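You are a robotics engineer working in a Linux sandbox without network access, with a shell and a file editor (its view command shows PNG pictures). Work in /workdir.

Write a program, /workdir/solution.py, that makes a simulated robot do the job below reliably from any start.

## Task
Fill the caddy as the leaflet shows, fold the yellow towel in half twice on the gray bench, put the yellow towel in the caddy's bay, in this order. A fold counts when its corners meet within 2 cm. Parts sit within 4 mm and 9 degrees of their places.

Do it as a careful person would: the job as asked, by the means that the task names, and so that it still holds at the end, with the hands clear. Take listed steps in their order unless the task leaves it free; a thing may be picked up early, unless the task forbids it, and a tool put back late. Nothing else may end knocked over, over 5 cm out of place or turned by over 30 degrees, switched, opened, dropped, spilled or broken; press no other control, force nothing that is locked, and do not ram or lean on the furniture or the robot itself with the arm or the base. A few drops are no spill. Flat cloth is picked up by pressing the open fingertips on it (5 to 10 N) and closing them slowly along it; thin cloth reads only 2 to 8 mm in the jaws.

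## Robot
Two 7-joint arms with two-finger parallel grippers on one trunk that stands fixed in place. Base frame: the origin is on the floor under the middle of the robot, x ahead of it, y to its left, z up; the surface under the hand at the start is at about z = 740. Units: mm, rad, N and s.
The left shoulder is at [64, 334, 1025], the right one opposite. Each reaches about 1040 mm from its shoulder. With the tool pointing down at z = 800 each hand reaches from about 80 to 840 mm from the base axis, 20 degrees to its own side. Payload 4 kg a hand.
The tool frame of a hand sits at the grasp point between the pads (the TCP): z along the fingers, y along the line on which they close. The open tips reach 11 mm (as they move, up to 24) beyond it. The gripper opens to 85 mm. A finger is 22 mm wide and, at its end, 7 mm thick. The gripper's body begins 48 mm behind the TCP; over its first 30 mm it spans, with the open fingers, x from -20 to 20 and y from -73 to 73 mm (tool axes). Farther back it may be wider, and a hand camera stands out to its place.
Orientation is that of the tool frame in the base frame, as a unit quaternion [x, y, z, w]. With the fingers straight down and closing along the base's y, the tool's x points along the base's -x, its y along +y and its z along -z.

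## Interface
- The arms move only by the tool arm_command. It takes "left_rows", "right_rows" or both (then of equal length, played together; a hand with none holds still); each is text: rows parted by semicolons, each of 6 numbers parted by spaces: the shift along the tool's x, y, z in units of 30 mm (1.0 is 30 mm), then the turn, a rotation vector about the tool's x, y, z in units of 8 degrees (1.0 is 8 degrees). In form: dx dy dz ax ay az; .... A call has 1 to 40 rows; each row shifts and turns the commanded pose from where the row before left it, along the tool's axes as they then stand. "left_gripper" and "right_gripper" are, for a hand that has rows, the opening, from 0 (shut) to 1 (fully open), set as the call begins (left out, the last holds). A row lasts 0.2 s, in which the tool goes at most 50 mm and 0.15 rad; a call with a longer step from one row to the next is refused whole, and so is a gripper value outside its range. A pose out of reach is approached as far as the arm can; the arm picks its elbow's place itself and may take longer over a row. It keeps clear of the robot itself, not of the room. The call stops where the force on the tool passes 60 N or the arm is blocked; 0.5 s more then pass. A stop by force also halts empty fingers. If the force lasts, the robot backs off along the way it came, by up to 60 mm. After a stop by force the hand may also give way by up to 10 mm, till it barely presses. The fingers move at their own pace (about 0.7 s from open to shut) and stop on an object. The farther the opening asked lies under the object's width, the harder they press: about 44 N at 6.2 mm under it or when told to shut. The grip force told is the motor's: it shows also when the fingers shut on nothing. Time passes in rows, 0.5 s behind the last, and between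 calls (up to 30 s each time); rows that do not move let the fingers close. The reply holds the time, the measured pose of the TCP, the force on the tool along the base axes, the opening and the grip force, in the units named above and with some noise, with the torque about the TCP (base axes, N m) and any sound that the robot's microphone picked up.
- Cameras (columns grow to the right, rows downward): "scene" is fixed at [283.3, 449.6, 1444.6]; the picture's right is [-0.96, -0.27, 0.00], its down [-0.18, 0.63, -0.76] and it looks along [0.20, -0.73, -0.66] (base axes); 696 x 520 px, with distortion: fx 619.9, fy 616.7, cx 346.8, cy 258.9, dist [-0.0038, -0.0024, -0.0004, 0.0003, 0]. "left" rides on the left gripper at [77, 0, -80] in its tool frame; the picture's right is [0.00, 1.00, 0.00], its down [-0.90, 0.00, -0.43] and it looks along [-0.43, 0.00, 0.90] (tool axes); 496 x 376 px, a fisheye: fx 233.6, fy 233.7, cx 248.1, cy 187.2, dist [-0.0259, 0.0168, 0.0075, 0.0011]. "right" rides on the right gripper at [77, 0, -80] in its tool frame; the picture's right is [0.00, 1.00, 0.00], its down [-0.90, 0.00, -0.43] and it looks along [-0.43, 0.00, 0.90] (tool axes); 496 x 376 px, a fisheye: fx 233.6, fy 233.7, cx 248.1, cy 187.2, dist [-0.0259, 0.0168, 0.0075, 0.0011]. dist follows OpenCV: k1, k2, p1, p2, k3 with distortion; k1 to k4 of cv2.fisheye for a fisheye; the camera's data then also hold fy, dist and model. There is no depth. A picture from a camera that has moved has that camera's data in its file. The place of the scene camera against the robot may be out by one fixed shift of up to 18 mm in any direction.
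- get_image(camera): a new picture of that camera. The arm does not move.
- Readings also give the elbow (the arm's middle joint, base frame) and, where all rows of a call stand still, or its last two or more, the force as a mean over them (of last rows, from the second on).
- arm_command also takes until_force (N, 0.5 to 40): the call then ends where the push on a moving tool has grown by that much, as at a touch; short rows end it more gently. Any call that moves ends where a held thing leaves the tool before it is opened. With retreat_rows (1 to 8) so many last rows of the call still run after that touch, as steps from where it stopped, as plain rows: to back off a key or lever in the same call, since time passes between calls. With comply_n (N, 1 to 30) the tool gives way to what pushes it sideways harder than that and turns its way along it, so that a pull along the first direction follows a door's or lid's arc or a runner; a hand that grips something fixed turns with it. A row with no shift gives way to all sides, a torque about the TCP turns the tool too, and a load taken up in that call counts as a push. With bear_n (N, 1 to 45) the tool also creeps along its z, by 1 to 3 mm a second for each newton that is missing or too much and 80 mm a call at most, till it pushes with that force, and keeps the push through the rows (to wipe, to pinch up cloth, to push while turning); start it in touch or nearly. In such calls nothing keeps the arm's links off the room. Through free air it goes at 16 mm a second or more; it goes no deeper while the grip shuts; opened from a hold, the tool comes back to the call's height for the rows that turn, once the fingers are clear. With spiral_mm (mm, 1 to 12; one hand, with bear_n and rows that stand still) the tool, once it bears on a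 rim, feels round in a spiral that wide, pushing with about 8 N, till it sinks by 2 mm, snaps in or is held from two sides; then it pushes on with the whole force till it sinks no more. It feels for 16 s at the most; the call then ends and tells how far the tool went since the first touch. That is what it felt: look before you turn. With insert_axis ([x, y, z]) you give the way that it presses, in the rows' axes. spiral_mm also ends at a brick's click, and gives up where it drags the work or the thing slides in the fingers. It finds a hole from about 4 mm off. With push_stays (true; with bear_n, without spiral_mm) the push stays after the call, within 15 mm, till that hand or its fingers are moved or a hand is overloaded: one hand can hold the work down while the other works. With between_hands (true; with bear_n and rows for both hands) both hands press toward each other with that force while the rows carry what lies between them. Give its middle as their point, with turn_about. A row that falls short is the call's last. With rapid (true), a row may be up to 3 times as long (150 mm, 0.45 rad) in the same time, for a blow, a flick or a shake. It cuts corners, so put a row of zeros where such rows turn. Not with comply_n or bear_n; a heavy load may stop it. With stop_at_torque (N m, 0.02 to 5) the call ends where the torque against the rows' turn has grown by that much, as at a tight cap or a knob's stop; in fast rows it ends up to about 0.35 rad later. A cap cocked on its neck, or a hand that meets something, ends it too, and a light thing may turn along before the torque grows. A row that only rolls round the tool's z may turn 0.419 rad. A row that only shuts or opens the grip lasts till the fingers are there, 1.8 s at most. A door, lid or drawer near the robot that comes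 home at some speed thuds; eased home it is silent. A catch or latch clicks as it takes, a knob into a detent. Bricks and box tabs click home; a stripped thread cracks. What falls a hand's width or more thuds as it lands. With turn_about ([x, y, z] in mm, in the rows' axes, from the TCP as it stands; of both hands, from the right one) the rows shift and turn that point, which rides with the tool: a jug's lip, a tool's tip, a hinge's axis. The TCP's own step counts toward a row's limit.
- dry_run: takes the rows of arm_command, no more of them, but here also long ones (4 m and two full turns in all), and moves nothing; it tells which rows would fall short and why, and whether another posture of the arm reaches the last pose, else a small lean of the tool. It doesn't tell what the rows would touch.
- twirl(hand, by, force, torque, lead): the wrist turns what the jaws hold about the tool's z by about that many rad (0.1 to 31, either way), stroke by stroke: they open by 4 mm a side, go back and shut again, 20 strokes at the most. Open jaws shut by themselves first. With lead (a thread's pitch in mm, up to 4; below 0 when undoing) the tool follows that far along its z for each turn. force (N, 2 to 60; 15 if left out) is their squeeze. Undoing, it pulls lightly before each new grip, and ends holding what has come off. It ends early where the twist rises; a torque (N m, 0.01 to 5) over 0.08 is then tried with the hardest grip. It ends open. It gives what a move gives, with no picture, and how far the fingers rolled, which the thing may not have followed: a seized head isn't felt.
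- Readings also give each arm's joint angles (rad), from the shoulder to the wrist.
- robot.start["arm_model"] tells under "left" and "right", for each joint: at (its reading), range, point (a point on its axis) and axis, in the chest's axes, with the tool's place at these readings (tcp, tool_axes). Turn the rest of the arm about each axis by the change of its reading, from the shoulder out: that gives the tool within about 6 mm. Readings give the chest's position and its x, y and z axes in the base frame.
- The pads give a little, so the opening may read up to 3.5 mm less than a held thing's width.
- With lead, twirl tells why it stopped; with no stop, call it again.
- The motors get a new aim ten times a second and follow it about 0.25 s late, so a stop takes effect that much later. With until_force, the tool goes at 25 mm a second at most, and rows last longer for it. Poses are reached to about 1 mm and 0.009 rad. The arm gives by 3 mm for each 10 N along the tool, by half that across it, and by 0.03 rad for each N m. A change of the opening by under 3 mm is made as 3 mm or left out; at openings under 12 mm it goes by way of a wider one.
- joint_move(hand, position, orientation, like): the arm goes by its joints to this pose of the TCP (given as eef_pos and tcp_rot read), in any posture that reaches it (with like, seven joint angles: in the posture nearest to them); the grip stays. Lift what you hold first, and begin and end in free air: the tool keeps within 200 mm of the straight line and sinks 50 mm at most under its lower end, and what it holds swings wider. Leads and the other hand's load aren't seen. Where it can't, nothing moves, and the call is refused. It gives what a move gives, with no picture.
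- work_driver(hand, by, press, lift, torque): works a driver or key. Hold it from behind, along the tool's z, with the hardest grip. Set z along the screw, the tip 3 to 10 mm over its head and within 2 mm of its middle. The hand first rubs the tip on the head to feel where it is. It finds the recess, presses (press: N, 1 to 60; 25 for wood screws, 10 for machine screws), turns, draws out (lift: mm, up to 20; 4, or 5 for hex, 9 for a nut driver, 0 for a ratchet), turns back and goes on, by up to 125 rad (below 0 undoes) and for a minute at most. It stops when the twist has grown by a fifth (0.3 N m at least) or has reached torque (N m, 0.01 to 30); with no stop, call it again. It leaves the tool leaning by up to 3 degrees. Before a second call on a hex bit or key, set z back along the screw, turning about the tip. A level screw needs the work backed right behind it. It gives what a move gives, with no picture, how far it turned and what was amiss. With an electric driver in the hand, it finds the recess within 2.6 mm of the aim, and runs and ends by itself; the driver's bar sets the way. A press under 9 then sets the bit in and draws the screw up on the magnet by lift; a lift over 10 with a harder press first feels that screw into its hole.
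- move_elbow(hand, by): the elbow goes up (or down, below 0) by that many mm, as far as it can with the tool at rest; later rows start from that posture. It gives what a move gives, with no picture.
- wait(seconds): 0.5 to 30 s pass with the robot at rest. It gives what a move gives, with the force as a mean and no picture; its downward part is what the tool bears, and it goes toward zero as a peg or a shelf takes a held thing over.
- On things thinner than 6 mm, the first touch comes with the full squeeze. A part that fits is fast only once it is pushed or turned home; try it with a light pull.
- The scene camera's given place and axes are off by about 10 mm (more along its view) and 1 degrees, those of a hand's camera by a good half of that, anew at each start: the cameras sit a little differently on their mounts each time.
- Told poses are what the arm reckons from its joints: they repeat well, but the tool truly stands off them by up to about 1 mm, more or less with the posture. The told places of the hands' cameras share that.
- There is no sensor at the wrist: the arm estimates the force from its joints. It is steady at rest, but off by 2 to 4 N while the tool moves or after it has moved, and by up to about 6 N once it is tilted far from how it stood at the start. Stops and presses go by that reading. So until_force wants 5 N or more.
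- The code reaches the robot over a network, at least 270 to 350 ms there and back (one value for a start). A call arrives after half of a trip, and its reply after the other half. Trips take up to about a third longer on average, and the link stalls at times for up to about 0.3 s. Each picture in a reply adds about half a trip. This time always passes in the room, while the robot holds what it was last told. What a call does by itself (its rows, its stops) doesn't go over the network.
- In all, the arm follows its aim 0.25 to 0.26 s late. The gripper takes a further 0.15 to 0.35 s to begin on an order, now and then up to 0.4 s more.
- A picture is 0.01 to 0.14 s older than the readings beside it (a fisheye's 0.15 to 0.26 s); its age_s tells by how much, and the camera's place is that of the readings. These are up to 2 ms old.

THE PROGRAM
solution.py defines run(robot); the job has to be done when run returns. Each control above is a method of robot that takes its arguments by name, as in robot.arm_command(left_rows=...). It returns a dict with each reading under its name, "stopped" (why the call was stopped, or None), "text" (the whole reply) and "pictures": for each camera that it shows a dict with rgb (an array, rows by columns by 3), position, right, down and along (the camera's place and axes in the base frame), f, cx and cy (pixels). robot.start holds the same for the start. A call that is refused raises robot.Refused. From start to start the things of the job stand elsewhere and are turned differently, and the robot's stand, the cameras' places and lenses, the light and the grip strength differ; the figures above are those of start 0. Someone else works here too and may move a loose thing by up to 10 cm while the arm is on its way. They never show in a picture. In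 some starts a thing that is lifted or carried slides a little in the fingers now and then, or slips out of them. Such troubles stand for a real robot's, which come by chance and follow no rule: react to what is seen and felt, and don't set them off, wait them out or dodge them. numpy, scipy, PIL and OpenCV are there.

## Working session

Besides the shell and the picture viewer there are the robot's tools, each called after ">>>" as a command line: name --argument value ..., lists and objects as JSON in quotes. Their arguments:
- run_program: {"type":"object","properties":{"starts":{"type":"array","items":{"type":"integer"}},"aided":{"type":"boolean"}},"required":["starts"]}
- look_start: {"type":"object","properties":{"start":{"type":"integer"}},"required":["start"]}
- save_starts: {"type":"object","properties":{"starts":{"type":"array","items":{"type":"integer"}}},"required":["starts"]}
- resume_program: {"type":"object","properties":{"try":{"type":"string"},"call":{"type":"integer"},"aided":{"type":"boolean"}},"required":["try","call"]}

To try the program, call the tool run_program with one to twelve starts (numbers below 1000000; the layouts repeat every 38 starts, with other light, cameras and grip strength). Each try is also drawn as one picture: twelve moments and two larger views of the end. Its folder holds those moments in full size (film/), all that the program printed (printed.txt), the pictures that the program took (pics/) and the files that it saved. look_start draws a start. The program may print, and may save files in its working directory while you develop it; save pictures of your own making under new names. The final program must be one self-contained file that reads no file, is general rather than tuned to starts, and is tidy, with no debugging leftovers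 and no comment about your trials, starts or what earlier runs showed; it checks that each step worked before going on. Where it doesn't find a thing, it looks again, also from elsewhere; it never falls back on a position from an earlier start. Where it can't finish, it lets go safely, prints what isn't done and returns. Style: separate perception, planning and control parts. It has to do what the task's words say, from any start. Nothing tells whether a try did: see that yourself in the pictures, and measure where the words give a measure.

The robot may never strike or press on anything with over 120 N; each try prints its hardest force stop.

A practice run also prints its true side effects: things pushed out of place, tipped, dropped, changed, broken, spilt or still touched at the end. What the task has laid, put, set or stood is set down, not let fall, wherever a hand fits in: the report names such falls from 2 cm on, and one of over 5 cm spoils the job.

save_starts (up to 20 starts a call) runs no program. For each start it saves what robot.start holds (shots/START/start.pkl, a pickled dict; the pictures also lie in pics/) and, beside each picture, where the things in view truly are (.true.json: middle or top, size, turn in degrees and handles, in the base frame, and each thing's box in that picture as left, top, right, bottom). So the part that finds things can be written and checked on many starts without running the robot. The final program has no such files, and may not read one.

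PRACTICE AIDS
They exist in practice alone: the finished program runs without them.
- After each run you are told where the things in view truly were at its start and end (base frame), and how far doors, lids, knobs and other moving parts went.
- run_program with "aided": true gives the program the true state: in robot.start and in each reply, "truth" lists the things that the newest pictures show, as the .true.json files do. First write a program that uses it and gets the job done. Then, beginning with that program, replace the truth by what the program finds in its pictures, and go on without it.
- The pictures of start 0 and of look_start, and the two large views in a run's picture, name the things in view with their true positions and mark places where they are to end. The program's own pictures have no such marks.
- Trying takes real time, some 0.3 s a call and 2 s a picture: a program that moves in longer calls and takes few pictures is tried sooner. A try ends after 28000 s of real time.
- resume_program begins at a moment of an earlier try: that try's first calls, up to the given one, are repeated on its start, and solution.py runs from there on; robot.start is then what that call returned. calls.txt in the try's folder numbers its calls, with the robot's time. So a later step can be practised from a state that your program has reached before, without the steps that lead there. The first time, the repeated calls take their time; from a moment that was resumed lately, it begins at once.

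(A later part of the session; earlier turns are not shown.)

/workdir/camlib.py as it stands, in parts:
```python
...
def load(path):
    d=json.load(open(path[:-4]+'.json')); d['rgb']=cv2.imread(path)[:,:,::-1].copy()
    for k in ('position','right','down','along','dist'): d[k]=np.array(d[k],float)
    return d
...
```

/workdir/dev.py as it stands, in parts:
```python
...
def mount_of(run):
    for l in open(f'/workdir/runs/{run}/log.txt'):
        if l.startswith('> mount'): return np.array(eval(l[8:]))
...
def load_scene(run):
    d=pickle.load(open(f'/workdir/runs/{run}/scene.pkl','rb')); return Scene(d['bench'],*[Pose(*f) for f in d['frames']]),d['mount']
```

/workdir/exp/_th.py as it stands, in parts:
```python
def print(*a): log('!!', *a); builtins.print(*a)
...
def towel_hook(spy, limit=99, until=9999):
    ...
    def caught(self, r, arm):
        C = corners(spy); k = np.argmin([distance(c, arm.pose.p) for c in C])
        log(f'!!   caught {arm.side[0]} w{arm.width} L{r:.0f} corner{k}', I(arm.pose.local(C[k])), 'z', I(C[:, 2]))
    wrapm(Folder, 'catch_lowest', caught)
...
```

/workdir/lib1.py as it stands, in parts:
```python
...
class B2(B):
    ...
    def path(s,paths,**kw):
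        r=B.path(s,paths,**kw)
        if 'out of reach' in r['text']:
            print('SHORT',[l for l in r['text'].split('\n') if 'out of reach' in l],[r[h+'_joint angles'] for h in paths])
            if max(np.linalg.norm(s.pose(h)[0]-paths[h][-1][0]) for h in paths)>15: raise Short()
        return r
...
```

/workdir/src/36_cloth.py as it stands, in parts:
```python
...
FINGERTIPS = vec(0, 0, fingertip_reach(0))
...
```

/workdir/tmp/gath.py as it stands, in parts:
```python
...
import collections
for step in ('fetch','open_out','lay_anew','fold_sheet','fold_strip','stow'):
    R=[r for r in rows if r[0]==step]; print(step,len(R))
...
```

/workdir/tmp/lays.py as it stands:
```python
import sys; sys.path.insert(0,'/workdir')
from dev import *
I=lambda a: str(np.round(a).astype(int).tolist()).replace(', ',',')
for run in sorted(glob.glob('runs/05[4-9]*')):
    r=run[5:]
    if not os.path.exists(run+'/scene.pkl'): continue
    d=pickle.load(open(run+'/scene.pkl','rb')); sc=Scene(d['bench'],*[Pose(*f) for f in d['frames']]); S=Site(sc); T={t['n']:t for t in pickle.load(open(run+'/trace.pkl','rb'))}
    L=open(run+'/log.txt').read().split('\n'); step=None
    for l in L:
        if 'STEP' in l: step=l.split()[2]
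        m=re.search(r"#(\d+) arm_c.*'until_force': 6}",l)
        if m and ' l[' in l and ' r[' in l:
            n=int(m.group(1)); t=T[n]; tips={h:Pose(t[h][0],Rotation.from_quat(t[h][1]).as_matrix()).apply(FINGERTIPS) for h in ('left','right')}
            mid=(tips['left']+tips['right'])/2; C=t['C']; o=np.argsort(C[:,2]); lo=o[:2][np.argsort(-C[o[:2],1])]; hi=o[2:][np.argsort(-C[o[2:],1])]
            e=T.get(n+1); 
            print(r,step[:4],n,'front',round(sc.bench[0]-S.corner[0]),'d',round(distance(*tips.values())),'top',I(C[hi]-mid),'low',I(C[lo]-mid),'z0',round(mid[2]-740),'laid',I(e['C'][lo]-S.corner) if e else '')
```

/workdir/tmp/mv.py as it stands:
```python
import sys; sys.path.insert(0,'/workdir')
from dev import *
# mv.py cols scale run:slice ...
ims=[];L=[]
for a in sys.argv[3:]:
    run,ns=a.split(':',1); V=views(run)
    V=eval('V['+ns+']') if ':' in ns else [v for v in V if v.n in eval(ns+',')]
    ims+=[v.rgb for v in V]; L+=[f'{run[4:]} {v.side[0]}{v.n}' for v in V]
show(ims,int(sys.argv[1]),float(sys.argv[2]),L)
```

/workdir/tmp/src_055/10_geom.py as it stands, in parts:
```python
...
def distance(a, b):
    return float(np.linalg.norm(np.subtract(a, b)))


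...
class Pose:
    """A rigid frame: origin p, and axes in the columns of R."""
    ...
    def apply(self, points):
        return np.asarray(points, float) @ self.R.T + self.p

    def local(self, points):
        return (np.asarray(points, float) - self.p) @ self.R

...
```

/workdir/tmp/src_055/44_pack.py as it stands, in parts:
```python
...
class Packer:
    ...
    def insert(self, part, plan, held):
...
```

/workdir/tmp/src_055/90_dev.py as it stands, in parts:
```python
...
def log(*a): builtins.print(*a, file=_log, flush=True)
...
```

View /workdir/tmp/m.png

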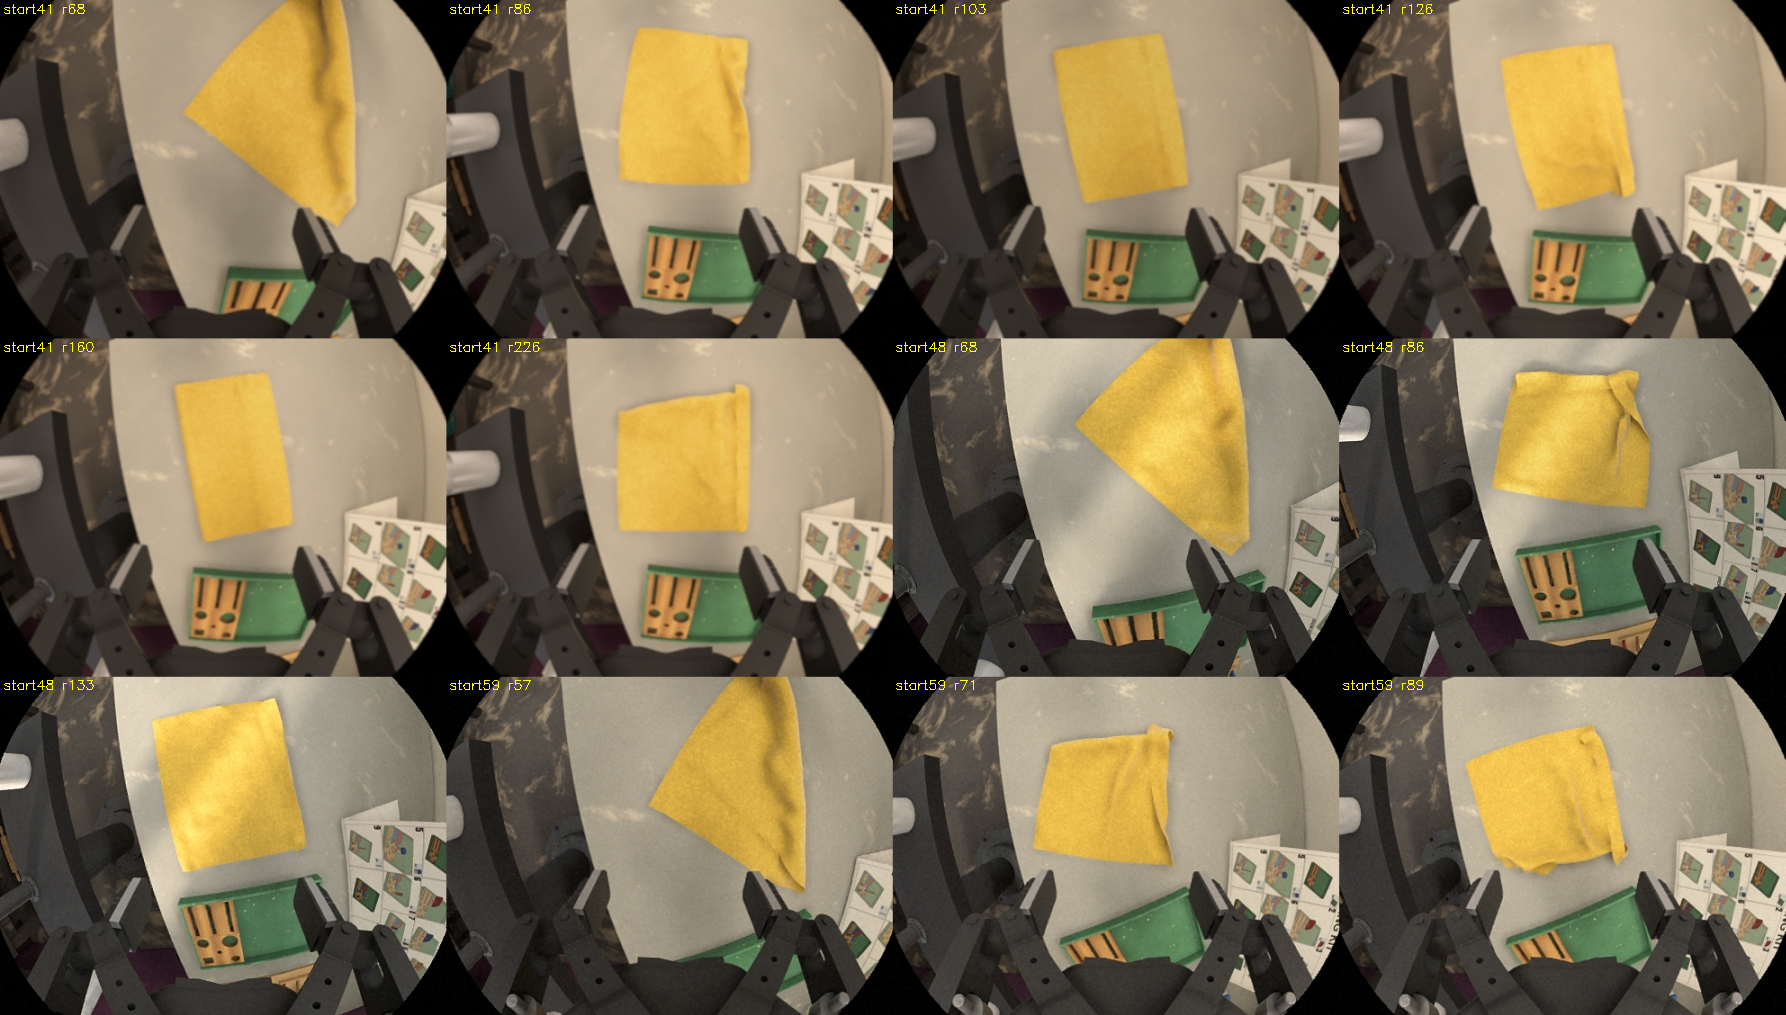

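```bash
cd /workdir; python3 tmp/lays.py; ls runs/057_start41 runs/057_start41/film
```

```text
054_start39 open 89 front -34 d 258 top [[1,133,16],[0,-123,12]] low [[5,140,-253],[41,-147,-263]] z0 334 laid [[64,275,1],[139,-5,20]]
054_start39 lay_ 103 front -34 d 228 top [[0,118,9],[-19,-172,-8]] low [[12,88,-265],[31,-105,-258]] z0 333 laid [[66,230,1],[73,19,4]]
054_start39 lay_ 119 front -34 d 273 top [[-1,151,3],[0,-151,0]] low [[-7,148,-281],[-1,-135,-282]] z0 331 laid [[41,297,7],[49,12,16]]
054_start39 open 243 front -34 d 272 top [[-18,163,7],[0,-152,11]] low [[-38,90,-157],[-8,-64,-270]] z0 334 laid [[174,264,7],[57,105,4]]
054_start42 open 61 front -86 d 264 top [[1,152,11],[-1,-140,-4]] low [[-35,149,-229],[19,-126,-285]] z0 334 laid [[98,311,2],[49,19,1]]
054_start42 lay_ 75 front -86 d 273 top [[1,152,1],[0,-148,-1]] low [[13,156,-283],[8,-125,-274]] z0 333 laid [[42,316,1],[37,30,1]]
054_start42 open 205 front -86 d 245 top [[-2,149,17],[-1,-131,-1]] low [[-11,112,-195],[46,-125,-255]] z0 333 laid [[143,263,23],[75,9,1]]
054_start46 open 68 front 0 d 282 top [[-1,139,48],[-1,-156,-2]] low [[-35,149,-250],[-2,-121,-284]] z0 333 laid [[52,308,8],[41,16,2]]
054_start54 open 70 front 0 d 269 top [[2,134,37],[0,-143,14]] low [[1,153,-258],[-1,-133,-293]] z0 332 laid [[23,293,1],[17,-1,1]]
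056_start41 open 81 front 0 d 256 top [[1,135,5],[0,-141,11]] low [[-10,-126,-269],[-1,-139,-4]] z0 331 laid [[48,37,4],[302,9,11]]
056_start41 lay_ 95 front 0 d 274 top [[-15,145,-21],[-2,-146,-11]] low [[3,135,-264],[6,-144,-271]] z0 331 laid [[46,294,3],[43,6,3]]
056_start41 open 199 front 0 d 245 top [[1,147,34],[0,-118,3]] low [[90,97,-205],[14,-73,-297]] z0 332 laid [[165,215,1],[14,63,5]]
056_start51 open 80 front -86 d 263 top [[-2,153,19],[-6,-144,-7]] low [[-45,141,-244],[-3,-68,-314]] z0 331 laid [[61,244,3],[1,79,1]]
056_start51 lay_ 96 front -86 d 296 top [[-9,155,-28],[-7,-162,-15]] low [[19,162,-235],[14,-141,-250]] z0 332 laid [[75,334,1],[55,23,1]]
056_start59 open 60 front 0 d 277 top [[0,157,29],[-1,-153,-1]] low [[-4,24,-182],[14,-89,-275]] z0 333 laid [[133,177,1],[31,89,1]]
056_start59 lay_ 80 front 0 d 280 top [[-4,157,-15],[-13,-137,-32]] low [[-4,136,-268],[13,-148,-257]] z0 330 laid [[37,293,1],[54,-2,1]]
056_start59 open 200 front 0 d 305 top [[-17,94,3],[-1,-171,-2]] low [[-15,101,-138],[21,-38,-273]] z0 333 laid [[197,342,13],[49,142,1]]
057_start41 open 80 front 0 d 281 top [[-3,169,13],[-10,-140,-12]] low [[8,183,-171],[12,-112,-247]] z0 335 laid [[153,362,1],[57,64,1]]
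057_start41 lay_ 97 front 0 d 294 top [[-4,163,-29],[-1,-154,-30]] low [[20,159,-236],[8,-143,-232]] z0 335 laid [[130,327,1],[132,21,1]]
057_start41 lay_ 120 front 0 d 295 top [[0,148,-54],[18,-162,-19]] low [[17,154,-205],[26,-153,-204]] z0 335 laid [[96,314,1],[118,-1,3]]
057_start41 lay_ 137 front 0 d 292 top [[-5,156,-31],[-4,-159,-29]] low [[19,148,-235],[12,-160,-235]] z0 335 laid [[127,315,1],[131,3,1]]
057_start41 lay_ 154 front 0 d 293 top [[-2,159,-57],[-1,-156,-56]] low [[12,158,-208],[9,-152,-208]] z0 336 laid [[158,323,2],[159,10,1]]
057_start41 open 220 front 0 d 279 top [[0,156,29],[-1,-159,4]] low [[5,32,-187],[17,-122,-249]] z0 335 laid [[124,200,5],[57,38,7]]
057_start48 open 80 front 0 d 255 top [[4,156,6],[0,-142,1]] low [[-48,128,-196],[6,-86,-278]] z0 335 laid [[119,261,2],[30,93,1]]
057_start48 lay_ 127 front 0 d 303 top [[-1,157,-29],[2,-158,0]] low [[15,161,-237],[21,-140,-246]] z0 336 laid [[70,331,1],[72,15,2]]
057_start51 open 185 front -86 d 249 top [[3,153,33],[-1,-132,2]] low [[7,-35,-143],[18,-82,-281]] z0 335 laid [[166,110,1],[26,90,1]]
057_start59 open 65 front 0 d 278 top [[-2,165,9],[0,-148,13]] low [[4,47,-184],[14,-85,-275]] z0 335 laid [[132,212,1],[33,102,1]]
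057_start59 lay_ 83 front 0 d 273 top [[-10,130,-29],[0,-145,-3]] low [[-28,130,-264],[74,-80,-230]] z0 333 laid [[37,278,1],[133,82,1]]
057_start59 open 223 front 0 d 247 top [[1,132,23],[-1,-134,1]] low [[13,142,-231],[3,-102,-286]] z0 336 laid [[100,246,1],[26,61,1]]
runs/057_start41:
calls.txt
film
film.png
log.txt
pics
printed.txt
rec.pkl
scene.pkl
solution.py
trace.pkl

runs/057_start41/film:
00_0s.png
01_28s.png
02_57s.png
03_90s.png
04_121s.png
05_156s.png
06_186s.png
07_248s.png
08_309s.png
09_387s.png
10_483s.png
11_568s.png
```

```bash
cd /workdir; cat > tmp/flip.py <<'EOF'
import sys; sys.path.insert(0,'/workdir')
from dev import *
I=lambda a: str(np.round(a).astype(int).tolist()).replace(', ',',')
P=lambda t,h: Pose(t[h][0],Rotation.from_quat(t[h][1]).as_matrix())
for run in sorted(glob.glob('runs/05[4-9]*')):
    r=run[5:]
    if not os.path.exists(run+'/scene.pkl'): continue
    TT=pickle.load(open(run+'/trace.pkl','rb')); T={t['n']:t for t in TT}
    L=open(run+'/log.txt').read().split('\n'); step=None; last={}; n=0; seq=[]
    for l in L:
        m=re.match(r"\s+#(\d+) arm_c",l)
        if m: n=int(m.group(1))
        if 'STEP' in l: step=l.split()[2]; seq=[]
        if '!!   caught' in l: h=l.split()[2]; last[h]=n; seq.append(h)
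        if m and step=='open_out' and "'until_force': 6}" in l and ' l[' in l and ' r[' in l:
            t=T[n]; C=t['C']; lp,rp=P(t,'left'),P(t,'right')
            A=np.argmin([distance(c,lp.p) for c in C]); B=np.argmin([distance(c,rp.p) for c in C]); 
            if (A-B)%2==0: print(r,'odd'); continue
            D=(B+2)%4; Cc=(A+2)%4
            mid=(lp.apply(FINGERTIPS)+rp.apply(FINGERTIPS))/2
            c=T[last['l']]; F=P(c,'left')
            print(r,n,''.join(seq),'w',c['left'][2],t['left'][2],'catch A',I(F.local(c['C'][A])),'B',I(F.local(c['C'][B])),'D',I(F.local(c['C'][D])),'| hang A',I(lp.local(C[A])),'D',I(C[D]-mid),'C',I(C[Cc]-mid))
EOF
python3 tmp/flip.py; grep -n "def hand_down" -A8 src/*.py; grep -n "def fingertip_reach" -A5 src/*.py; cat src/30_kin.py
```

```text
054_start39 89 rl w 1.9 1.9 catch A [20,0,15] B [-60,-67,30] D [-113,-61,-1] | hang A [4,0,9] D [5,140,-253] C [41,-147,-263]
054_start39 243 lrlrl w 1.5 1.5 catch A [27,-18,20] B [-124,-41,-48] D [-89,65,26] | hang A [27,-18,19] D [-38,90,-157] C [-8,-64,-270]
054_start42 61 lr w 1.6 1.6 catch A [18,0,15] B [-46,-8,0] D [-69,19,-9] | hang A [20,1,15] D [-35,149,-229] C [19,-126,-285]
054_start42 205 lrl w 2.1 2.1 catch A [27,-2,10] B [-87,-65,41] D [-133,-123,27] | hang A [27,-2,9] D [-11,112,-195] C [46,-125,-255]
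054_start46 68 lr w 1.3 1.3 catch A [7,0,-21] B [-108,15,17] D [-125,-48,53] | hang A [-2,-1,-22] D [-35,149,-250] C [-2,-121,-284]
054_start54 70 lr w 1.6 1.6 catch A [0,-1,-10] B [-81,-48,70] D [-77,31,57] | hang A [0,0,-10] D [1,153,-258] C [-1,-133,-293]
056_start41 81 lr w 1.9 1.9 catch A [7,0,24] B [-111,145,-82] D [-44,113,-91] | hang A [7,0,23] D [-1,-139,-4] C [-10,-126,-269]
056_start41 199 lrl w 1.5 1.5 catch A [25,0,-8] B [-67,68,81] D [-121,-107,48] | hang A [23,0,-8] D [90,97,-205] C [14,-73,-297]
056_start51 80 lr w 2.4 2.4 catch A [21,2,8] B [-187,-42,109] D [11,-44,32] | hang A [21,-1,8] D [-45,141,-244] C [-3,-68,-314]
056_start59 60 lr w 1.6 1.6 catch A [18,0,-4] B [-124,-93,-31] D [-97,-54,22] | hang A [18,0,-3] D [-4,24,-182] C [14,-89,-275]
056_start59 200 lrlr w 1.6 1.6 catch A [5,33,29] B [-178,64,92] D [5,73,34] | hang A [-59,-18,23] D [-15,101,-138] C [21,-38,-273]
057_start41 80 lr w 1.5 1.5 catch A [28,-3,10] B [-99,1,-42] D [-71,56,5] | hang A [28,-3,10] D [8,183,-171] C [12,-112,-247]
057_start41 220 lrl w 1.5 1.1 catch A [18,0,-5] B [-98,-12,85] D [-80,-69,87] | hang A [16,0,-5] D [5,32,-187] C [17,-122,-249]
057_start48 80 lr w 1.7 1.7 catch A [29,3,17] B [-134,30,-101] D [-74,-19,-27] | hang A [28,3,17] D [-48,128,-196] C [6,-86,-278]
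057_start51 185 rlr w 2.0 2.0 catch A [29,4,-11] B [-72,15,79] D [-79,-21,73] | hang A [28,3,-9] D [7,-35,-143] C [18,-82,-281]
057_start59 65 lr w 1.6 1.6 catch A [26,-1,14] B [-123,-37,133] D [-80,-27,44] | hang A [26,-2,15] D [4,47,-184] C [14,-85,-275]
057_start59 223 rlr w 2.0 2.0 catch A [9,0,1] B [-68,-9,49] D [-136,-17,84] | hang A [8,0,1] D [13,142,-231] C [3,-102,-286]
src/10_geom.py:63:def hand_down(facing, lean=0.0):
src/10_geom.py-64-    """Tool axes with the fingers down and the camera on the side `facing`.
src/10_geom.py-65-
src/10_geom.py-66-    A positive lean swings the fingers toward that side and the camera up.
src/10_geom.py-67-    """
src/10_geom.py-68-    return rot_z(facing) @ rot_y(-lean) @ np.diag([1.0, -1.0, -1.0])
src/10_geom.py-69-
src/10_geom.py-70-
src/10_geom.py-71-class Pose:
src/15_models.py:132:def fingertip_reach(opening):
src/15_models.py-133-    """How far the fingertips stand beyond the TCP."""
src/15_models.py-134-    return float(np.sqrt(57.15 ** 2 - (opening / 2 - 5.5) ** 2) - 32.8)
src/15_models.py-135-
src/15_models.py-136-
src/15_models.py-137-def hand_boxes(opening):
# ============================================================================
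# Planning: the arm's reach
# ============================================================================

class Reach:
    """Closed-form kinematics of one arm (shoulder, elbow and wrist as points)."""

    def __init__(self, model, chest):
        points = np.array(model["point"], float) + chest
        self.limit = np.array(model["range"], float)[:, 1]
        self.shoulder = at_height(points[0], points[1][2])
        self.upper = distance(points[3], points[1])
        self.fore = distance(points[5], points[3])
        self.hand = distance(np.add(model["tcp"], chest), points[5])
        mirror = np.sign(model["axis"][0][2])
        self.sign = vec(mirror, 1, -mirror, 1, -mirror, 1, -mirror)

    def joints(self, p, R, swivel=0.0):
        """Joint angles for tool poses (n, 3) and (n, 3, 3), and the wrist's span."""
        to_wrist = p - self.hand * R[:, :, 2] - self.shoulder
        span = np.linalg.norm(to_wrist, axis=1)
        along = to_wrist / span[:, None]
        d = np.clip(span, self.upper - self.fore + 1, self.upper + self.fore - 0.1)
        rise = np.arccos((self.upper ** 2 + d ** 2 - self.fore ** 2) / (2 * self.upper * d))[:, None]
        above = unit(UP - along * along[:, 2:])
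        out = np.cos(swivel) * above + np.sin(swivel) * np.cross(along, above)
        upper = np.cos(rise) * along + np.sin(rise) * out
        fore = unit(along * d[:, None] - self.upper * upper)
        hinge = unit(np.cross(upper, fore))
        wrist = np.stack([np.cross(hinge, fore), hinge, fore], axis=1) @ R
        ahead = np.where(np.sum(upper[:, :2] * along[:, :2], axis=1) < 0, -1.0, 1.0)
        base = np.arctan2(ahead * upper[:, 1], ahead * upper[:, 0])
        side = np.stack([-np.sin(base), np.cos(base), 0 * base], axis=1)
        twist = np.arctan2(np.sum(np.cross(side, hinge) * upper, axis=1), np.sum(side * hinge, axis=1))
        q = np.stack([base, ahead * np.arccos(upper[:, 2]), twist,
                      np.arccos(np.clip(np.sum(upper * fore, axis=1), -1, 1)),
                      np.arctan2(wrist[:, 1, 2], wrist[:, 0, 2]), np.arccos(np.clip(wrist[:, 2, 2], -1, 1)),
                      np.arctan2(-wrist[:, 2, 1], wrist[:, 2, 0])], axis=1)
        return q * self.sign, span

    def slack(self, q, span):
        """How far postures are from the arm's limits, in rad (100 mm of span count as 1)."""
        room = self.limit - np.abs(q)
        room[:, [4, 6]] -= 0.25
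        return np.minimum(room.min(axis=1), (self.upper + self.fore - 6 - span) / 100)

    def flipped(self, q):
        """The same tool poses with the wrist bent the other way."""
        other = q * vec(1, 1, 1, 1, 1, -1, 1)
        other[:, [4, 6]] = wrap(other[:, [4, 6]] + np.pi, 2 * np.pi)
        return other

    def posture(self, poses):
        """The least twisted posture for each pose, and its slack."""
        q, span = self.joints(*stacked(poses))
        q = np.where(np.abs(q[:, 4:5]) > 1.9, self.flipped(q), q)
        return q, self.slack(q, span)

    def ease(self, poses):
        return float(self.posture(poses)[1].min())

    def follow(self, poses, now):
        """Least slack along a dense path that begins at joint angles `now`, and its last posture."""
        q, span = self.joints(*stacked(poses))
        last = np.array(now, float)
        for i, options in enumerate(np.stack([q, self.flipped(q)], axis=1)):
            options[:, [4, 6]] = last[[4, 6]] + wrap(options[:, [4, 6]] - last[[4, 6]], 2 * np.pi)
            last = q[i] = options[np.argmin(np.abs(options - last)[:, 4:].sum(axis=1))]
        slack = self.slack(q, span)
        return float(slack[min(len(slack) - 1, 3):].min()), last

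    def way(self, start, goals, now, step=48.0):
        """A dense path through poses that rolls the wrist the way it has room for, and its least slack."""
        path, least = [], np.inf
        for goal in goals:
            legs = [between(start, goal, rows_needed(start, goal, step, way), way) for way in (False, True)]
            outcomes = [self.follow(leg, now) for leg in legs]
            way = int(outcomes[0][0] < 0.05 and outcomes[1][0] > outcomes[0][0] + 0.1)
            path += legs[way] + [goal]
            start, now, least = goal, outcomes[way][1], min(least, outcomes[way][0])
        return path, least


def stacked(poses):
    return np.array([pose.p for pose in poses]), np.array([pose.R for pose in poses])


def between(start, end, count, long_way=False):
    """Poses after `start` up to `end`: a straight line, a swing of the fingers and a roll about them."""
    swing, roll = swing_and_roll(start, end, long_way)
    return [Pose(start.p + (end.p - start.p) * s, rot_vector(swing * s) @ start.R @ rot_z(roll * s))
            for s in np.arange(1, count + 1) / count]


def swing_and_roll(start, end, long_way=False):
    swing = swing_between(start.R[:, 2], end.R[:, 2])
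    roll = bearing(((rot_vector(swing) @ start.R).T @ end.R)[:, 0])
    return swing, roll - np.copysign(360.0, roll) if long_way else roll


def rows_needed(start, end, step, long_way=False, turn=0.14):
    swing, roll = swing_and_roll(start, end, long_way)
    angle = np.hypot(np.linalg.norm(swing), np.radians(roll))
    return max(1, int(np.ceil(max(distance(start.p, end.p) / step, angle / turn))))
```

```bash
cd /workdir; grep -n "def stow" -A22 tmp/src_055/46_fold.py; grep -n "def stowing" -A24 tmp/src_055/36_cloth.py; for r in 050 051 052 053 055; do ./lg.sh $r | cut -c1-190 | tail -22; done
```

```text
202:    def stow(self, panel):
203-        """Pinch all layers at the last crease and draw the towel into the bay."""
204-        holds, half = {self.right: Hold(0, 90)}, panel.lengths.mean() / 2
205-        start, sweep = Station(panel.middle, panel.direction).moved(half + 4 - STOW_PINCH / 2), 2 - STOW_PINCH / 2
206-        self.pinch(holds, start, STOW_PINCH, 10, sweep)
207-        self.place = self.scene.caddy.apply(BAY_MIDDLE)
208-        self.convey(holds, stowing(start.moved(sweep), self.scene.caddy, half + 13 - STOW_PINCH), 13)
209-        self.release([self.right], 22)
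210-
211-    # ---- looking and handling
212-
213-    def look(self, point, height, thickness, whole=True):
214-        """The towel's outline, seen from over a point and, if need be, from elsewhere too."""
215-        arm, views = self.right, []
216-        elsewhere = [self.site.at(200, 200), self.scene.caddy.p, self.site.at(100, 0), self.site.at(300, 100)]
217-        for _ in range(6):
218-            arm.go(overlook(arm.reach, at_height(point, BENCH_Z + height)), Relief(self.scene), FULL_OPENING)
219-            views.append(arm.look())
220-            outline = find_towel(views, self.scene, thickness)
221-            if outline is None and elsewhere:
222-                point, height = elsewhere.pop(0), 400
223-            elif outline is not None and whole and len(outline.cut) and len(views) < 4:
224-                point = (outline.cut.mean(axis=0) + outline.middle) / 2
181:def stowing(start, caddy, lead):
182-    """Stations that turn the folded towel on the bench and draw it over the caddy's left wall into the bay.
183-
184-    The fingers hold it `lead` ahead of its middle.
185-    """
186-    def in_caddy(x, y, z, direction, lean=0.0):
187-        return Station(caddy.apply(vec(x, y, z)), caddy.yaw + direction, lean)
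188-
189-    entry = in_caddy(25, 225, 12, -72)
190-    turn = wrap(entry.direction - start.direction)
191-    first, last = (station.moved(-lead - 30).point for station in (start, entry))
192-    swing = [Station(at_height(first + (last - first) * s, entry.point[2]), start.direction + turn * s ** 1.5)
193-             .moved(lead + 30) for s in np.linspace(0, 1, 6)]
194-    x = BAY_MIDDLE[0]
195-    return swing + [in_caddy(x - 20, 195, 50, -76), in_caddy(x, 125, 55, -86), in_caddy(x, 60, 50, -90),
196-                    in_caddy(x, 30, 35, -90, -10), in_caddy(x, -lead, 18, -90, -30)]
197-
198-
199-def sheet_size(panel):
200-    """The towel's length and width, the way round that it lies."""
201-    return TOWEL if panel.lengths.mean() > panel.widths.mean() else TOWEL[::-1]
202-
203-
204-def misfit(panel, sheet, folds):
205-    """How far a panel is from a sheet folded so many times, turned a quarter each time; up to 1 it is neat.
== 050_start20
!! == 050_start20 p1(38, 6, 8)
!!    pinch#5 z2 w2.8/2.4 [[138,144,3],[130,-149,1],[-132,-155,1],[-144,143,1]]
!!    hang#7 z172 w2.8/2.4 [[10,141,28],[30,-145,52],[7,-150,28],[-9,147,26]]
!!    t17 r55
== 051_start20
!! == 051_start20 p1(30, 0, 3)
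!!    pinch#5 z1 w2.8/0.8 [[143,149,3],[146,-145,1],[-139,-151,1],[-143,147,1]]
!!    hang#7 z172 w2.8/0.4 [[-30,188,43],[143,-23,1],[-142,-33,1],[-7,167,31]]
!!    t17 r50
== 052_start20
!! == 052_start20 p1(30, 6, 8)
!!    pinch#5 z1 w0.0/1.2 [[150,144,3],[147,-147,1],[-158,-150,1],[-158,149,1]]
!!    hang#7 z171 w0.0/0.0 [[151,143,3],[150,-146,1],[-159,-149,1],[-159,148,1]]
!!    t17 r54
== 053_start20
!! == 053_start20 f1(); p2(42, inset=26)
!!    fold1#14 z100 w16.4/16.4 [[-156,147,3],[-156,-145,2],[-158,-148,4],[-157,149,4]]
!!    strip #17 [477,57,740] 28 [295.  294.6] [156.7 155.6] [[147,76,3],[-145,78,2],[-147,80,4],[149,78,4]]
!!    before#20 z47 w42.4/42.4 [[145,88,3],[-147,85,2],[-149,86,4],[147,89,4]]
!!    pinch#23 z3 w4.4/3.2 [[130,87,3],[-131,82,2],[-134,83,4],[130,88,5]]
!!    hang#25 z170 w4.0/3.2 [[-3,84,34],[-7,82,37],[-9,85,41],[2,81,36]]
!!    released#29 z100 w15.9/15.9 [[-150,87,3],[-151,85,6],[-152,89,7],[-144,86,1]]
!!    spread 10
!!    t74 r289
== 055_start20
!! == 055_start20 relay()
!!    laid#12 z11 w2.4/2.4 [[-264,145,4],[-263,-147,2],[-12,-151,2],[-14,148,3]]
!!    sheet #18 [181,154,0] 0 [282.6 277.6] [293.1 295.7] [3,3,3,2] [1,1,4,1] [[-142,149,4],[-143,-145,2],[111,-146,4],[118,145,4]]
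!!    t47 r144
```

```bash
cd /workdir; grep -l "STEP stow\|scoop\|sweep" runs/*/log.txt | head -30; for r in $(grep -l "STEP stow" runs/04*/log.txt); do echo $r; grep -- '^!!' $r | grep -B2 -A4 "STEP stow" | cut -c1-200; grep -n "STOW_PINCH =\|STOW_PINCH, " $(dirname $r)/solution.py | head -2; done; cat exp/q_trials.py | head -80
```

```text
runs/041_start8/log.txt
runs/043_start8/log.txt
runs/046_start29/log.txt
runs/047_start13/log.txt
runs/047_start22/log.txt
runs/047_start29/log.txt
runs/048_start10/log.txt
runs/048_start21/log.txt
runs/048_start33/log.txt
runs/054_start46/log.txt
runs/054_start54/log.txt
runs/057_start48/log.txt
runs/041_start8/log.txt
!!   pinch l w4.0 at[183,160] corner 124 r w3.6 at[228,68] corner 167
!!   panel#30 f2 [607,-13] 1 L [171.3 158.2] W [148.1 143.9] stray [9,10,6,6] blunt [3,12,2,9] C [[-75,72,14],[-88,57,9],[-79,69,3],[-56,74,1]] [37]
!! STEP stow #30 t548.6
!!   pinch r w4.4 at[222,60] corner 102
!!   panel#41 f2 [720,-322] -8 L [155.5 136.8] W [159.3 138.1] stray [9,8,16,9] blunt [11,7,0,4] C [[72,60,21],[57,77,18],[66,78,10],[68,61,7]] [23]
!! DONE 23 [[129,65,21],[115,82,18],[124,82,10],[125,65,7]]
runs/043_start8/log.txt
!!   pinch l w4.4 at[182,164] corner 123 r w4.0 at[232,67] corner 175
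!!   panel#30 f2 [552,43] 1 L [156.2 160.1] W [145.3 144.5] stray [3,7,7,3] blunt [4,3,10,2] C [[-79,66,14],[-76,70,9],[-76,72,4],[-66,73,1]] [20]
!! STEP stow #30 t546.3
!!   pinch r w7.2 at[165,117] corner 99
!!   panel#41 f2 [715,-318] -1 L [148.9 154.2] W [121.  146.1] stray [4,9,9,4] blunt [4,4,13,1] C [[72,62,21],[75,59,18],[78,60,12],[75,59,9]] [13]
!! DONE 13 [[116,78,21],[119,76,18],[122,77,12],[119,76,9]]
runs/046_start29/log.txt
!!   pinch l w11.3 at[170,178] corner 103 r w3.5 at[232,66] corner 160
!!   panel#111 f2 m0.98 [565,-86] 1 L [162.5 147.1] W [158.8 157.4] stray [14,14,4,3] blunt [2,17,5,6] C [[-84,61,5],[-65,67,12],[-64,81,1],[-68,78,13]] [29]
!! STEP stow #111 t281.0
!!   pinch r w7.2 at[227,26] corner 89
!!   panel#124 f2 m1.30 [618,-330] -21 L [153.8 154.3] W [154.2 114.6] stray [9,8,7,9] blunt [12,1,2,2] C [[58,76,14],[66,57,18],[77,61,7],[70,64,21]] [26]
!! DONE 26 [[101,92,14],[111,73,18],[122,78,7],[115,80,21]]
runs/047_start13/log.txt
!!   pinch l w4.1 at[168,175] corner 102 r w6.5 at[228,65] corner 166
!!   panel#202 f2 m1.71 [430,141] -2 L [179. 133.] W [160.8 152.5] stray [22,21,9,3] blunt [3,28,2,3] C [[-62,76,23],[-52,75,9],[-93,48,1],[-58,67,5]] [50]
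!! STEP stow #202 t519.2
!!   pinch r w8.2 at[155,119] corner 88
!!   panel#214 f2 m1.39 [525,-139] -8 L [160.1 159.9] W [155.6 129.7] stray [21,11,11,20] blunt [25,1,2,1] C [[80,48,28],[70,55,15],[54,79,10],[70,44,9]] [44]
!! DONE 44 [[136,54,28],[126,61,15],[112,86,10],[127,50,9]]
runs/047_start22/log.txt
!!   pinch l w4.8 at[169,168] corner 120 r w3.3 at[229,66] corner 171
!!   panel#198 f2 m0.37 [448,53] 0 L [158.8 155.6] W [147.2 145.2] stray [4,4,3,1] blunt [3,7,1,1] C [[-71,68,21],[-80,65,7],[-76,69,6],[-61,56,1]] [25]
!! STEP stow #198 t510.6
!!   pinch r w5.2 at[158,114] corner 81
!!   panel#210 f2 m1.24 [553,-216] 12 L [164.3 127.5] W [142.7 129.9] stray [13,6,19,13] blunt [18,3,1,6] C [[75,49,23],[64,69,14],[68,64,13],[70,65,7]] [24]
!! DONE 24 [[121,74,23],[108,92,14],[112,88,13],[114,89,7]]
runs/047_start29/log.txt
!!   pinch l w3.5 at[168,176] corner 113 r w3.2 at[229,64] corner 182
!!   panel#193 f2 m0.91 [508,13] -2 L [161.6 147.1] W [154.5 157.9] stray [10,10,4,4] blunt [2,12,3,6] C [[-60,83,1],[-62,79,11],[-83,69,1],[-65,78,2]] [27]
!! STEP stow #193 t477.2
!!   pinch r w6.7 at[170,124] corner 101
!!   panel#206 f2 m1.02 [623,-325] -29 L [170.7 142.2] W [148.6 121.9] stray [10,14,16,11] blunt [13,8,12,3] C [[77,58,7],[73,57,17],[65,76,7],[74,57,9]] [22]
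!! DONE 22 [[132,71,7],[128,70,17],[121,89,7],[129,70,9]]
runs/048_start10/log.txt
!!     released#260 w16.1/15.6 [[-114,79,11],[-118,81,10],[-132,74,17],[-113,73,9]]
!!   panel#266 f2 m1.49 [585,83] 2 L [160.4 140.2] W [160.9 154.9] stray [3,3,6,7] blunt [4,4,5,8] C [[-57,77,11],[-61,79,10],[-75,73,17],[-56,71,9]] [21]
!! STEP stow #266 t623.7
!!   pinch r w6.4 at[214,113] corner 101
!!   panel#278 f2 m1.60 [654,-166] -4 L [158.5 161.4] W [152.2 133.7] stray [2,7,5,3] blunt [1,3,1,2] C [[72,47,11],[76,73,16],[74,71,21],[69,44,11]] [30]
!! DONE 30 [[132,53,11],[138,78,16],[136,76,21],[129,50,11]]
runs/048_start21/log.txt
!!     released#187 w16.1/16.1 [[-128,80,2],[-153,59,3],[-136,75,5],[-137,77,6]]
!!   panel#193 f2 m1.17 [578,182] 1 L [169.  155.9] W [145.  149.3] stray [13,13,2,3] blunt [2,16,1,5] C [[-66,75,2],[-91,55,3],[-74,71,5],[-75,73,6]] [33]
!! STEP stow #193 t492.1
!!   pinch r w3.1 at[217,116] corner 124
!!   panel#205 f2 m2.41 [654,-79] 14 L [156.8 143.3] W [168.7 158.6] stray [9,5,6,9] blunt [10,3,0,1] C [[75,74,14],[59,77,34],[71,58,13],[72,49,13]] [38]
!! STEP fetch #205 t523.4
!!   look#207 area 0.25 cut 0 flaws [142,165] C [[316,-59,14],[299,-60,34],[316,-76,13],[319,-84,13]]
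runs/048_start33/log.txt
!!     released#290 w16.3/16.0 [[-156,24,13],[-121,49,1],[-126,58,8],[-120,52,2]]
!!   panel#296 f2 m2.90 [472,30] 2 L [184.6 143. ] W [144.1 136.5] stray [19,19,6,3] blunt [5,26,3,4] C [[-94,38,13],[-58,61,1],[-62,71,8],[-56,64,2]] [47]
!! STEP stow #296 t702.9
!!   pinch r w4.1 at[223,100] corner 110
!!   look#308 area 0.25 cut 0 flaws [162,174] C [[250,-124,20],[277,-149,8],[290,-167,16],[280,-159,13]]
!! DONE 59 [[82,97,20],[110,73,8],[123,55,16],[113,63,13]]
def true_frame(direction):
    C = corners(spy); C[:, 2] = BENCH_Z; m = C.mean(axis=0); loc = Pose(m, rot_z(direction)).local(C)
    pick = lambda sx, sy: C[(loc[:, :2] @ (sx, sy)).argmax()]
    return Panel(np.array([pick(1, 1), pick(-1, 1), pick(-1, -1), pick(1, -1)]), None, None)
def p1(op, ol, orr, force=7, inset=13, steps=(), pics=''):
    R.look(); P = true_frame(5); c = P.corners; d = P.direction
    across = heading(d + 90)
    st, half = pair_pinch((c[0] + c[1]) / 2 + ol * heading(d) - inset * across, (c[2] + c[3]) / 2 + orr * heading(d) + inset * across)
    holds = {L: Hold(half, 90), R: Hold(-half, 90)}
    hover(holds, st, op)
    gather({a: h.pose(a.reach, st.moved(up=8), op, 0.05) for a, h in holds.items()}, op, force, steps, pics)
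    rel('pinch', st.direction, 'l')
    rig.move({a: [h.pose(a.reach, st.moved(up=175))] for a, h in holds.items()}, 28, settle=4)
    rel('hang', st.direction)
def f1():
    o = F.look(F.place, 400, 3); F.fold_sheet(o.panel(10)); rel('fold1', -62)
    F.rest(L); o = F.look(F.place, 330, 5); P = o.panel(10); out('   strip', f'#{spy.n}', I(P.middle), round(P.direction), P.lengths, P.widths, I(Pose(P.middle, rot_z(P.direction)).local(corners(spy))))
def p2(op, ol=0, orr=0, inset=16, force=10, steps=(), pics='', lay=True, look=True):
    F.folds = 1; F.place = F.site.at(200, 130)
    o = find_towel([R.look()], F.scene, 5); P = o.panel(20); c = P.corners; d = P.direction
    across = heading(d + 90)
    st, half = pair_pinch((c[0] + c[1]) / 2 + ol * heading(d) - inset * across, (c[2] + c[3]) / 2 + orr * heading(d) + 9 * across)
    holds = {L: Hold(half, 90, -max(inset - 16, 0) / 4), R: Hold(-half, -90, -8)}
    for arm in (R, L): arm.go(holds[arm].pose(arm.reach, st.moved(up=50), op), Relief(F.scene), op)
    rel('before', st.direction)
    gather({a: h.pose(a.reach, st.moved(up=8), op, 0.05) for a, h in holds.items()}, op, force, steps, pics)
    F.squeeze([L, R])
    rel('pinch', st.direction, 'l')
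    length = P.lengths.mean() / 2 - (19 if op < 55 else 36)
    last = Station(F.site.at(205, 115, 12), 0, -30); stations = laying(last, length, 25)
    F.convey(holds, turning(st, stations[0], 0) + stations[:6]); rel('hang', 0, 'l')
    if lay:
        F.convey(holds, stations[6:]); F.release([L, R], 16); rel('released', 0, 'l'); out('   spread', spread(spy))
def sheet():
    F.rest(L); o = F.look(F.place, 400, 3); P = o.panel(10); out('   sheet', f'#{spy.n}', I(P.middle - F.site.corner), round(P.direction), P.lengths, P.widths, I(P.strays), I(P.blunts), I(Pose(P.middle, rot_z(P.direction)).local(corners(spy)))); return o
def relay(o=None, k=0):
    o = o or find_towel([R.look()], F.scene, 3)
    w = F.wipe
    def wipe(holds, station): rel('laid', 0, 'l'); w(holds, station)
    F.wipe = wipe
    F.lay_anew(list(hems(o))[k]); F.wipe = w; return sheet()
```

```bash
cd /workdir; grep -n "#10[0-9] \|#11[0-3] \|^!!" runs/057_start51/log.txt | sed -n '20,50p' | cut -c1-260; python3 tmp/mv.py 6 0.62 057_start59:113,115,117,121,123,125,129,131,133,163,165,167; grep -n "img" runs/057_start59/log.txt | tr '\n' ' ' | cut -c1-900
```

```text
120:#102 img left
121:  #103 arm_c t251.0 r663 l[ 551.9  352.7 1149.8] F[ 1.9 -0.5 -1.3] w84.7/0 q[-0.3  1.5 -1.2  1.7 -1. ] {'left_gripper': 1.0} 
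122:#104 img left
123:!!   tip [40,-31,-255] true [43,-24,-277]
124:  #105 arm_c t254.7 r677 l[ 558.1  114.7 1142.8] F[ 2.6  0.4 -1.9] w84.7/0 q[-0.4  1.8 -1.4  1.3 -0.8]  
125:  #106 arm_c t257.0 r686 l[ 558.5  114.7 1143.1] F[ 2.4 -1.  -1.9] w1.7/26 q[-0.4  1.8 -1.4  1.3 -0.8] {'left_gripper': 0.0} 
126:!!   caught l w1.7 L263 corner2 [23,0,4] z [1361,1196,1120,1283]
127:  #107 arm_c t261.5 r706 l[ 514.7  164.9 1392.4] F[  3.3  -5.6 -13.6] w2.0/25 q[-0.4  1.4 -1.4  1.6 -1.5] r[ 511.2   -6.2 1199.5] F[ 1.7  8.7 10.3] w3.7/26 q[ 0.1  2.  -1.8  1.3 -0.9]  
128:!! towel: the hands did not get it to its place: out of reach
129:  #108 arm_c t264.3 r716 r[ 510.3   -4.4 1206.2] F[1.4 3.8 0. ] w59.8/0 q[ 0.1  2.  -1.8  1.3 -0.8] {'right_gripper': 0.71} 
130:  #109 arm_c t266.6 r723 r[ 505.2  -39.8 1254.2] F[ 2.7  2.7 -0.8] w59.8/0 q[ 0.2  1.9 -1.6  1.4 -1.1]  
131:  #110 arm_c t270.9 r734 r[ 378.9 -206.4 1063.3] F[-2.2 -0.4 -3.2] w59.8/0 q[ 0.   1.7 -0.   1.3 -0.7]  
132:  #111 arm_c t277.1 r754 l[539.5 153.2 787.8] F[-0.6  0.   0. ] w1.7/26 q[-0.4  1.6  0.5  0.8 -1.5]  
133:  #112 arm_c t278.8 r759 l[539.4 153.2 788.2] F[-0.6 -0.1 -0.2] w60.5/0 q[-0.4  1.6  0.5  0.8 -1.5] {'left_gripper': 0.71} 
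134:  #113 arm_c t281.0 r761 l[539.4 152.8 883.6] F[ 0.4 -0.8 -0.6] w60.5/0 q[-0.5  1.5  0.4  1.  -1.4]  
135:!! STEP fetch #113 t281.0
139:!!   look#116 area 0.18 cut 0 flaws [212,127] C [[119,99,1],[167,199,1],[269,130,8],[179,173,1]]
146:!!   pinch r w3.7 at[73,133] corner 58
153:!!   look#128 area 0.26 cut 0 flaws [236,68] C [[330,116,1],[314,142,31],[181,204,2],[105,182,3]]
154:!! STEP open_out #128 t316.2
164:!!   pinch l w2.4 at[127,168] corner 13
173:!!   tip [20,-31,-323] true [17,-29,-344]
176:!!   caught r w2.0 L325 corner1 [21,0,6] z [1137,1051,1212,1394]
187:!!   tip [0,58,-289] true [-7,69,-312]
190:!!   caught l w2.0 L292 corner3 [29,4,-11] z [1173,1376,1180,1080]
201:!!   tip [-2,-61,-281] true [9,-51,-318]
204:!!   caught r w1.7 L285 corner1 [36,0,21] z [1168,1078,1207,1368]
211:!!   look#177 area 0.58 cut 66 flaws [283,72] C [[101,205,12],[306,-8,3],[166,208,5],[293,404,47]]
218:!!   pinch r w1.7 at[119,206] corner 9
227:!!   look#191 area 0.62 cut 0 flaws [171,21] C [[309,6,2],[26,90,1],[166,109,1],[327,289,22]]
228:!! FAILED 
3:#3 img right 5:#5 img right 7:#7 img right 9:#9 img right 11:#11 img right 13:#13 img right 15:#15 img right 17:#17 img right 21:#20 img right 37:#33 img left 39:#35 img left 41:#37 img left 51:#45 img right 53:#47 img right 55:#49 img right 65:#57 img right 81:#71 img right 102:#89 img right 122:#105 img right 136:#116 img right 138:#118 img right 140:#120 img right 144:#123 img right 146:#125 img right 148:#127 img right 152:#130 img right 154:#132 img right 156:#134 img right 168:#143 img right 182:#155 img right 198:#168 img right 200:#170 img right 202:#172 img right 206:#175 img right 208:#177 img right 210:#179 img right 220:#187 img left 222:#189 img left 224:#191 img left 234:#199 img right 236:#201 img right 238:#203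 img right 248:#211 img right 269:#229 img right 
```

```bash
cd /workdir; python3 tmp/mv.py 5 0.75 057_start59:116,118,120,123,125,127,130,132,134,168,170,172,175,177,179; cat tmp/hset.py tmp/hev.py | head -70
```

```text
import sys; sys.path.insert(0,'/workdir')
from dev import *
D=[]
for run in sorted(os.listdir('runs')):
    if run[:3]<'038' or not os.path.exists(f'runs/{run}/scene.pkl') or not os.path.exists(f'runs/{run}/rec.pkl'): continue
    ev=events(run,'!!   tip')
    if not ev: continue
    m=pickle.load(open(f'runs/{run}/scene.pkl','rb'))['mount']
    try: V=views(run)
    except Exception as e: print(run,e); continue
    R={r['n']:r['reading'] for r in recs(run)}; ns=[v.n for v in V]
    for n,l in ev:
        k=ns.index(n); vs=V[k-2:k+1]
        if len({v.side for v in vs})>1 or any(abs(v.tool.R[2,2])>0.6 for v in vs): continue
        o='left' if vs[0].side=='right' else 'right'; g=R[vs[0].n]
        top=Pose(g[o+'_eef_pos'],Rotation.from_quat(g[o+'_tcp_rot']).as_matrix()).apply(FINGERTIPS)
        C=np.array(vs[-1].truth['yellow towel']['own_corners'],float) if 'yellow towel' in vs[-1].truth else None
        if C is None: continue
        D.append(dict(run=run,n=n,side=vs[0].side,top=top,C=C,mount=m if vs[0].side=='right' else np.zeros(6),
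           views=[dict(pic=dict(rgb=u8(v.rgb),f=v.focal[0],fy=v.focal[1],cx=v.centre[0],cy=v.centre[1],dist=v.dist,position=v.told.p,right=v.told.R[:,0],down=v.told.R[:,1],along=v.told.R[:,2]),p=v.tool.p,R=v.tool.R,w=v.opening) for v in vs]))
pickle.dump(D,open('tmp/hset.pkl','wb')); print(len(D))
import sys; sys.path.insert(0,'/workdir')
from dev import *
import time
D=pickle.load(open('/workdir/tmp/hset.pkl','rb'))
def mk(d): return [View(v['pic'],d['mount'],Pose(v['p'],v['R']),v['w']) for v in d['views']]
def ev(f,only=None,quiet=False):
    E=[]; t0=time.time()
    for i,d in enumerate(D):
        if only is not None and i not in only: continue
        vs=mk(d); t=f(vs,d['top'],19); C=d['C']; c=C[C[:,2].argmin()]; ah=unit(at_height(vs[2].tool.R[:,2],0)); F=np.array([ah,np.cross(UP,ah),UP])
        e=F@(t-c-19*UP) if t is not None else np.full(3,999.); E.append(e)
        if not quiet and (np.abs(e)>(14,22,10)).any(): print(i,d['run'],d['side'][0],d['n'],'low',(c-d['top']).round(),'z',np.sort(C[:,2]-d['top'][2]).round()[:3],'err',e.round())
    E=np.array(E); print(len(E),'bad',(np.abs(E)>(14,22,10)).any(1).sum(),'vbad',(np.abs(E)>(22,35,16)).any(1).sum(),'med',np.median(E,0),'mad',np.median(np.abs(E),0),f'{(time.time()-t0)/len(E):.2f}s'); return E
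if __name__=='__main__': ev(hanging_tip)
```

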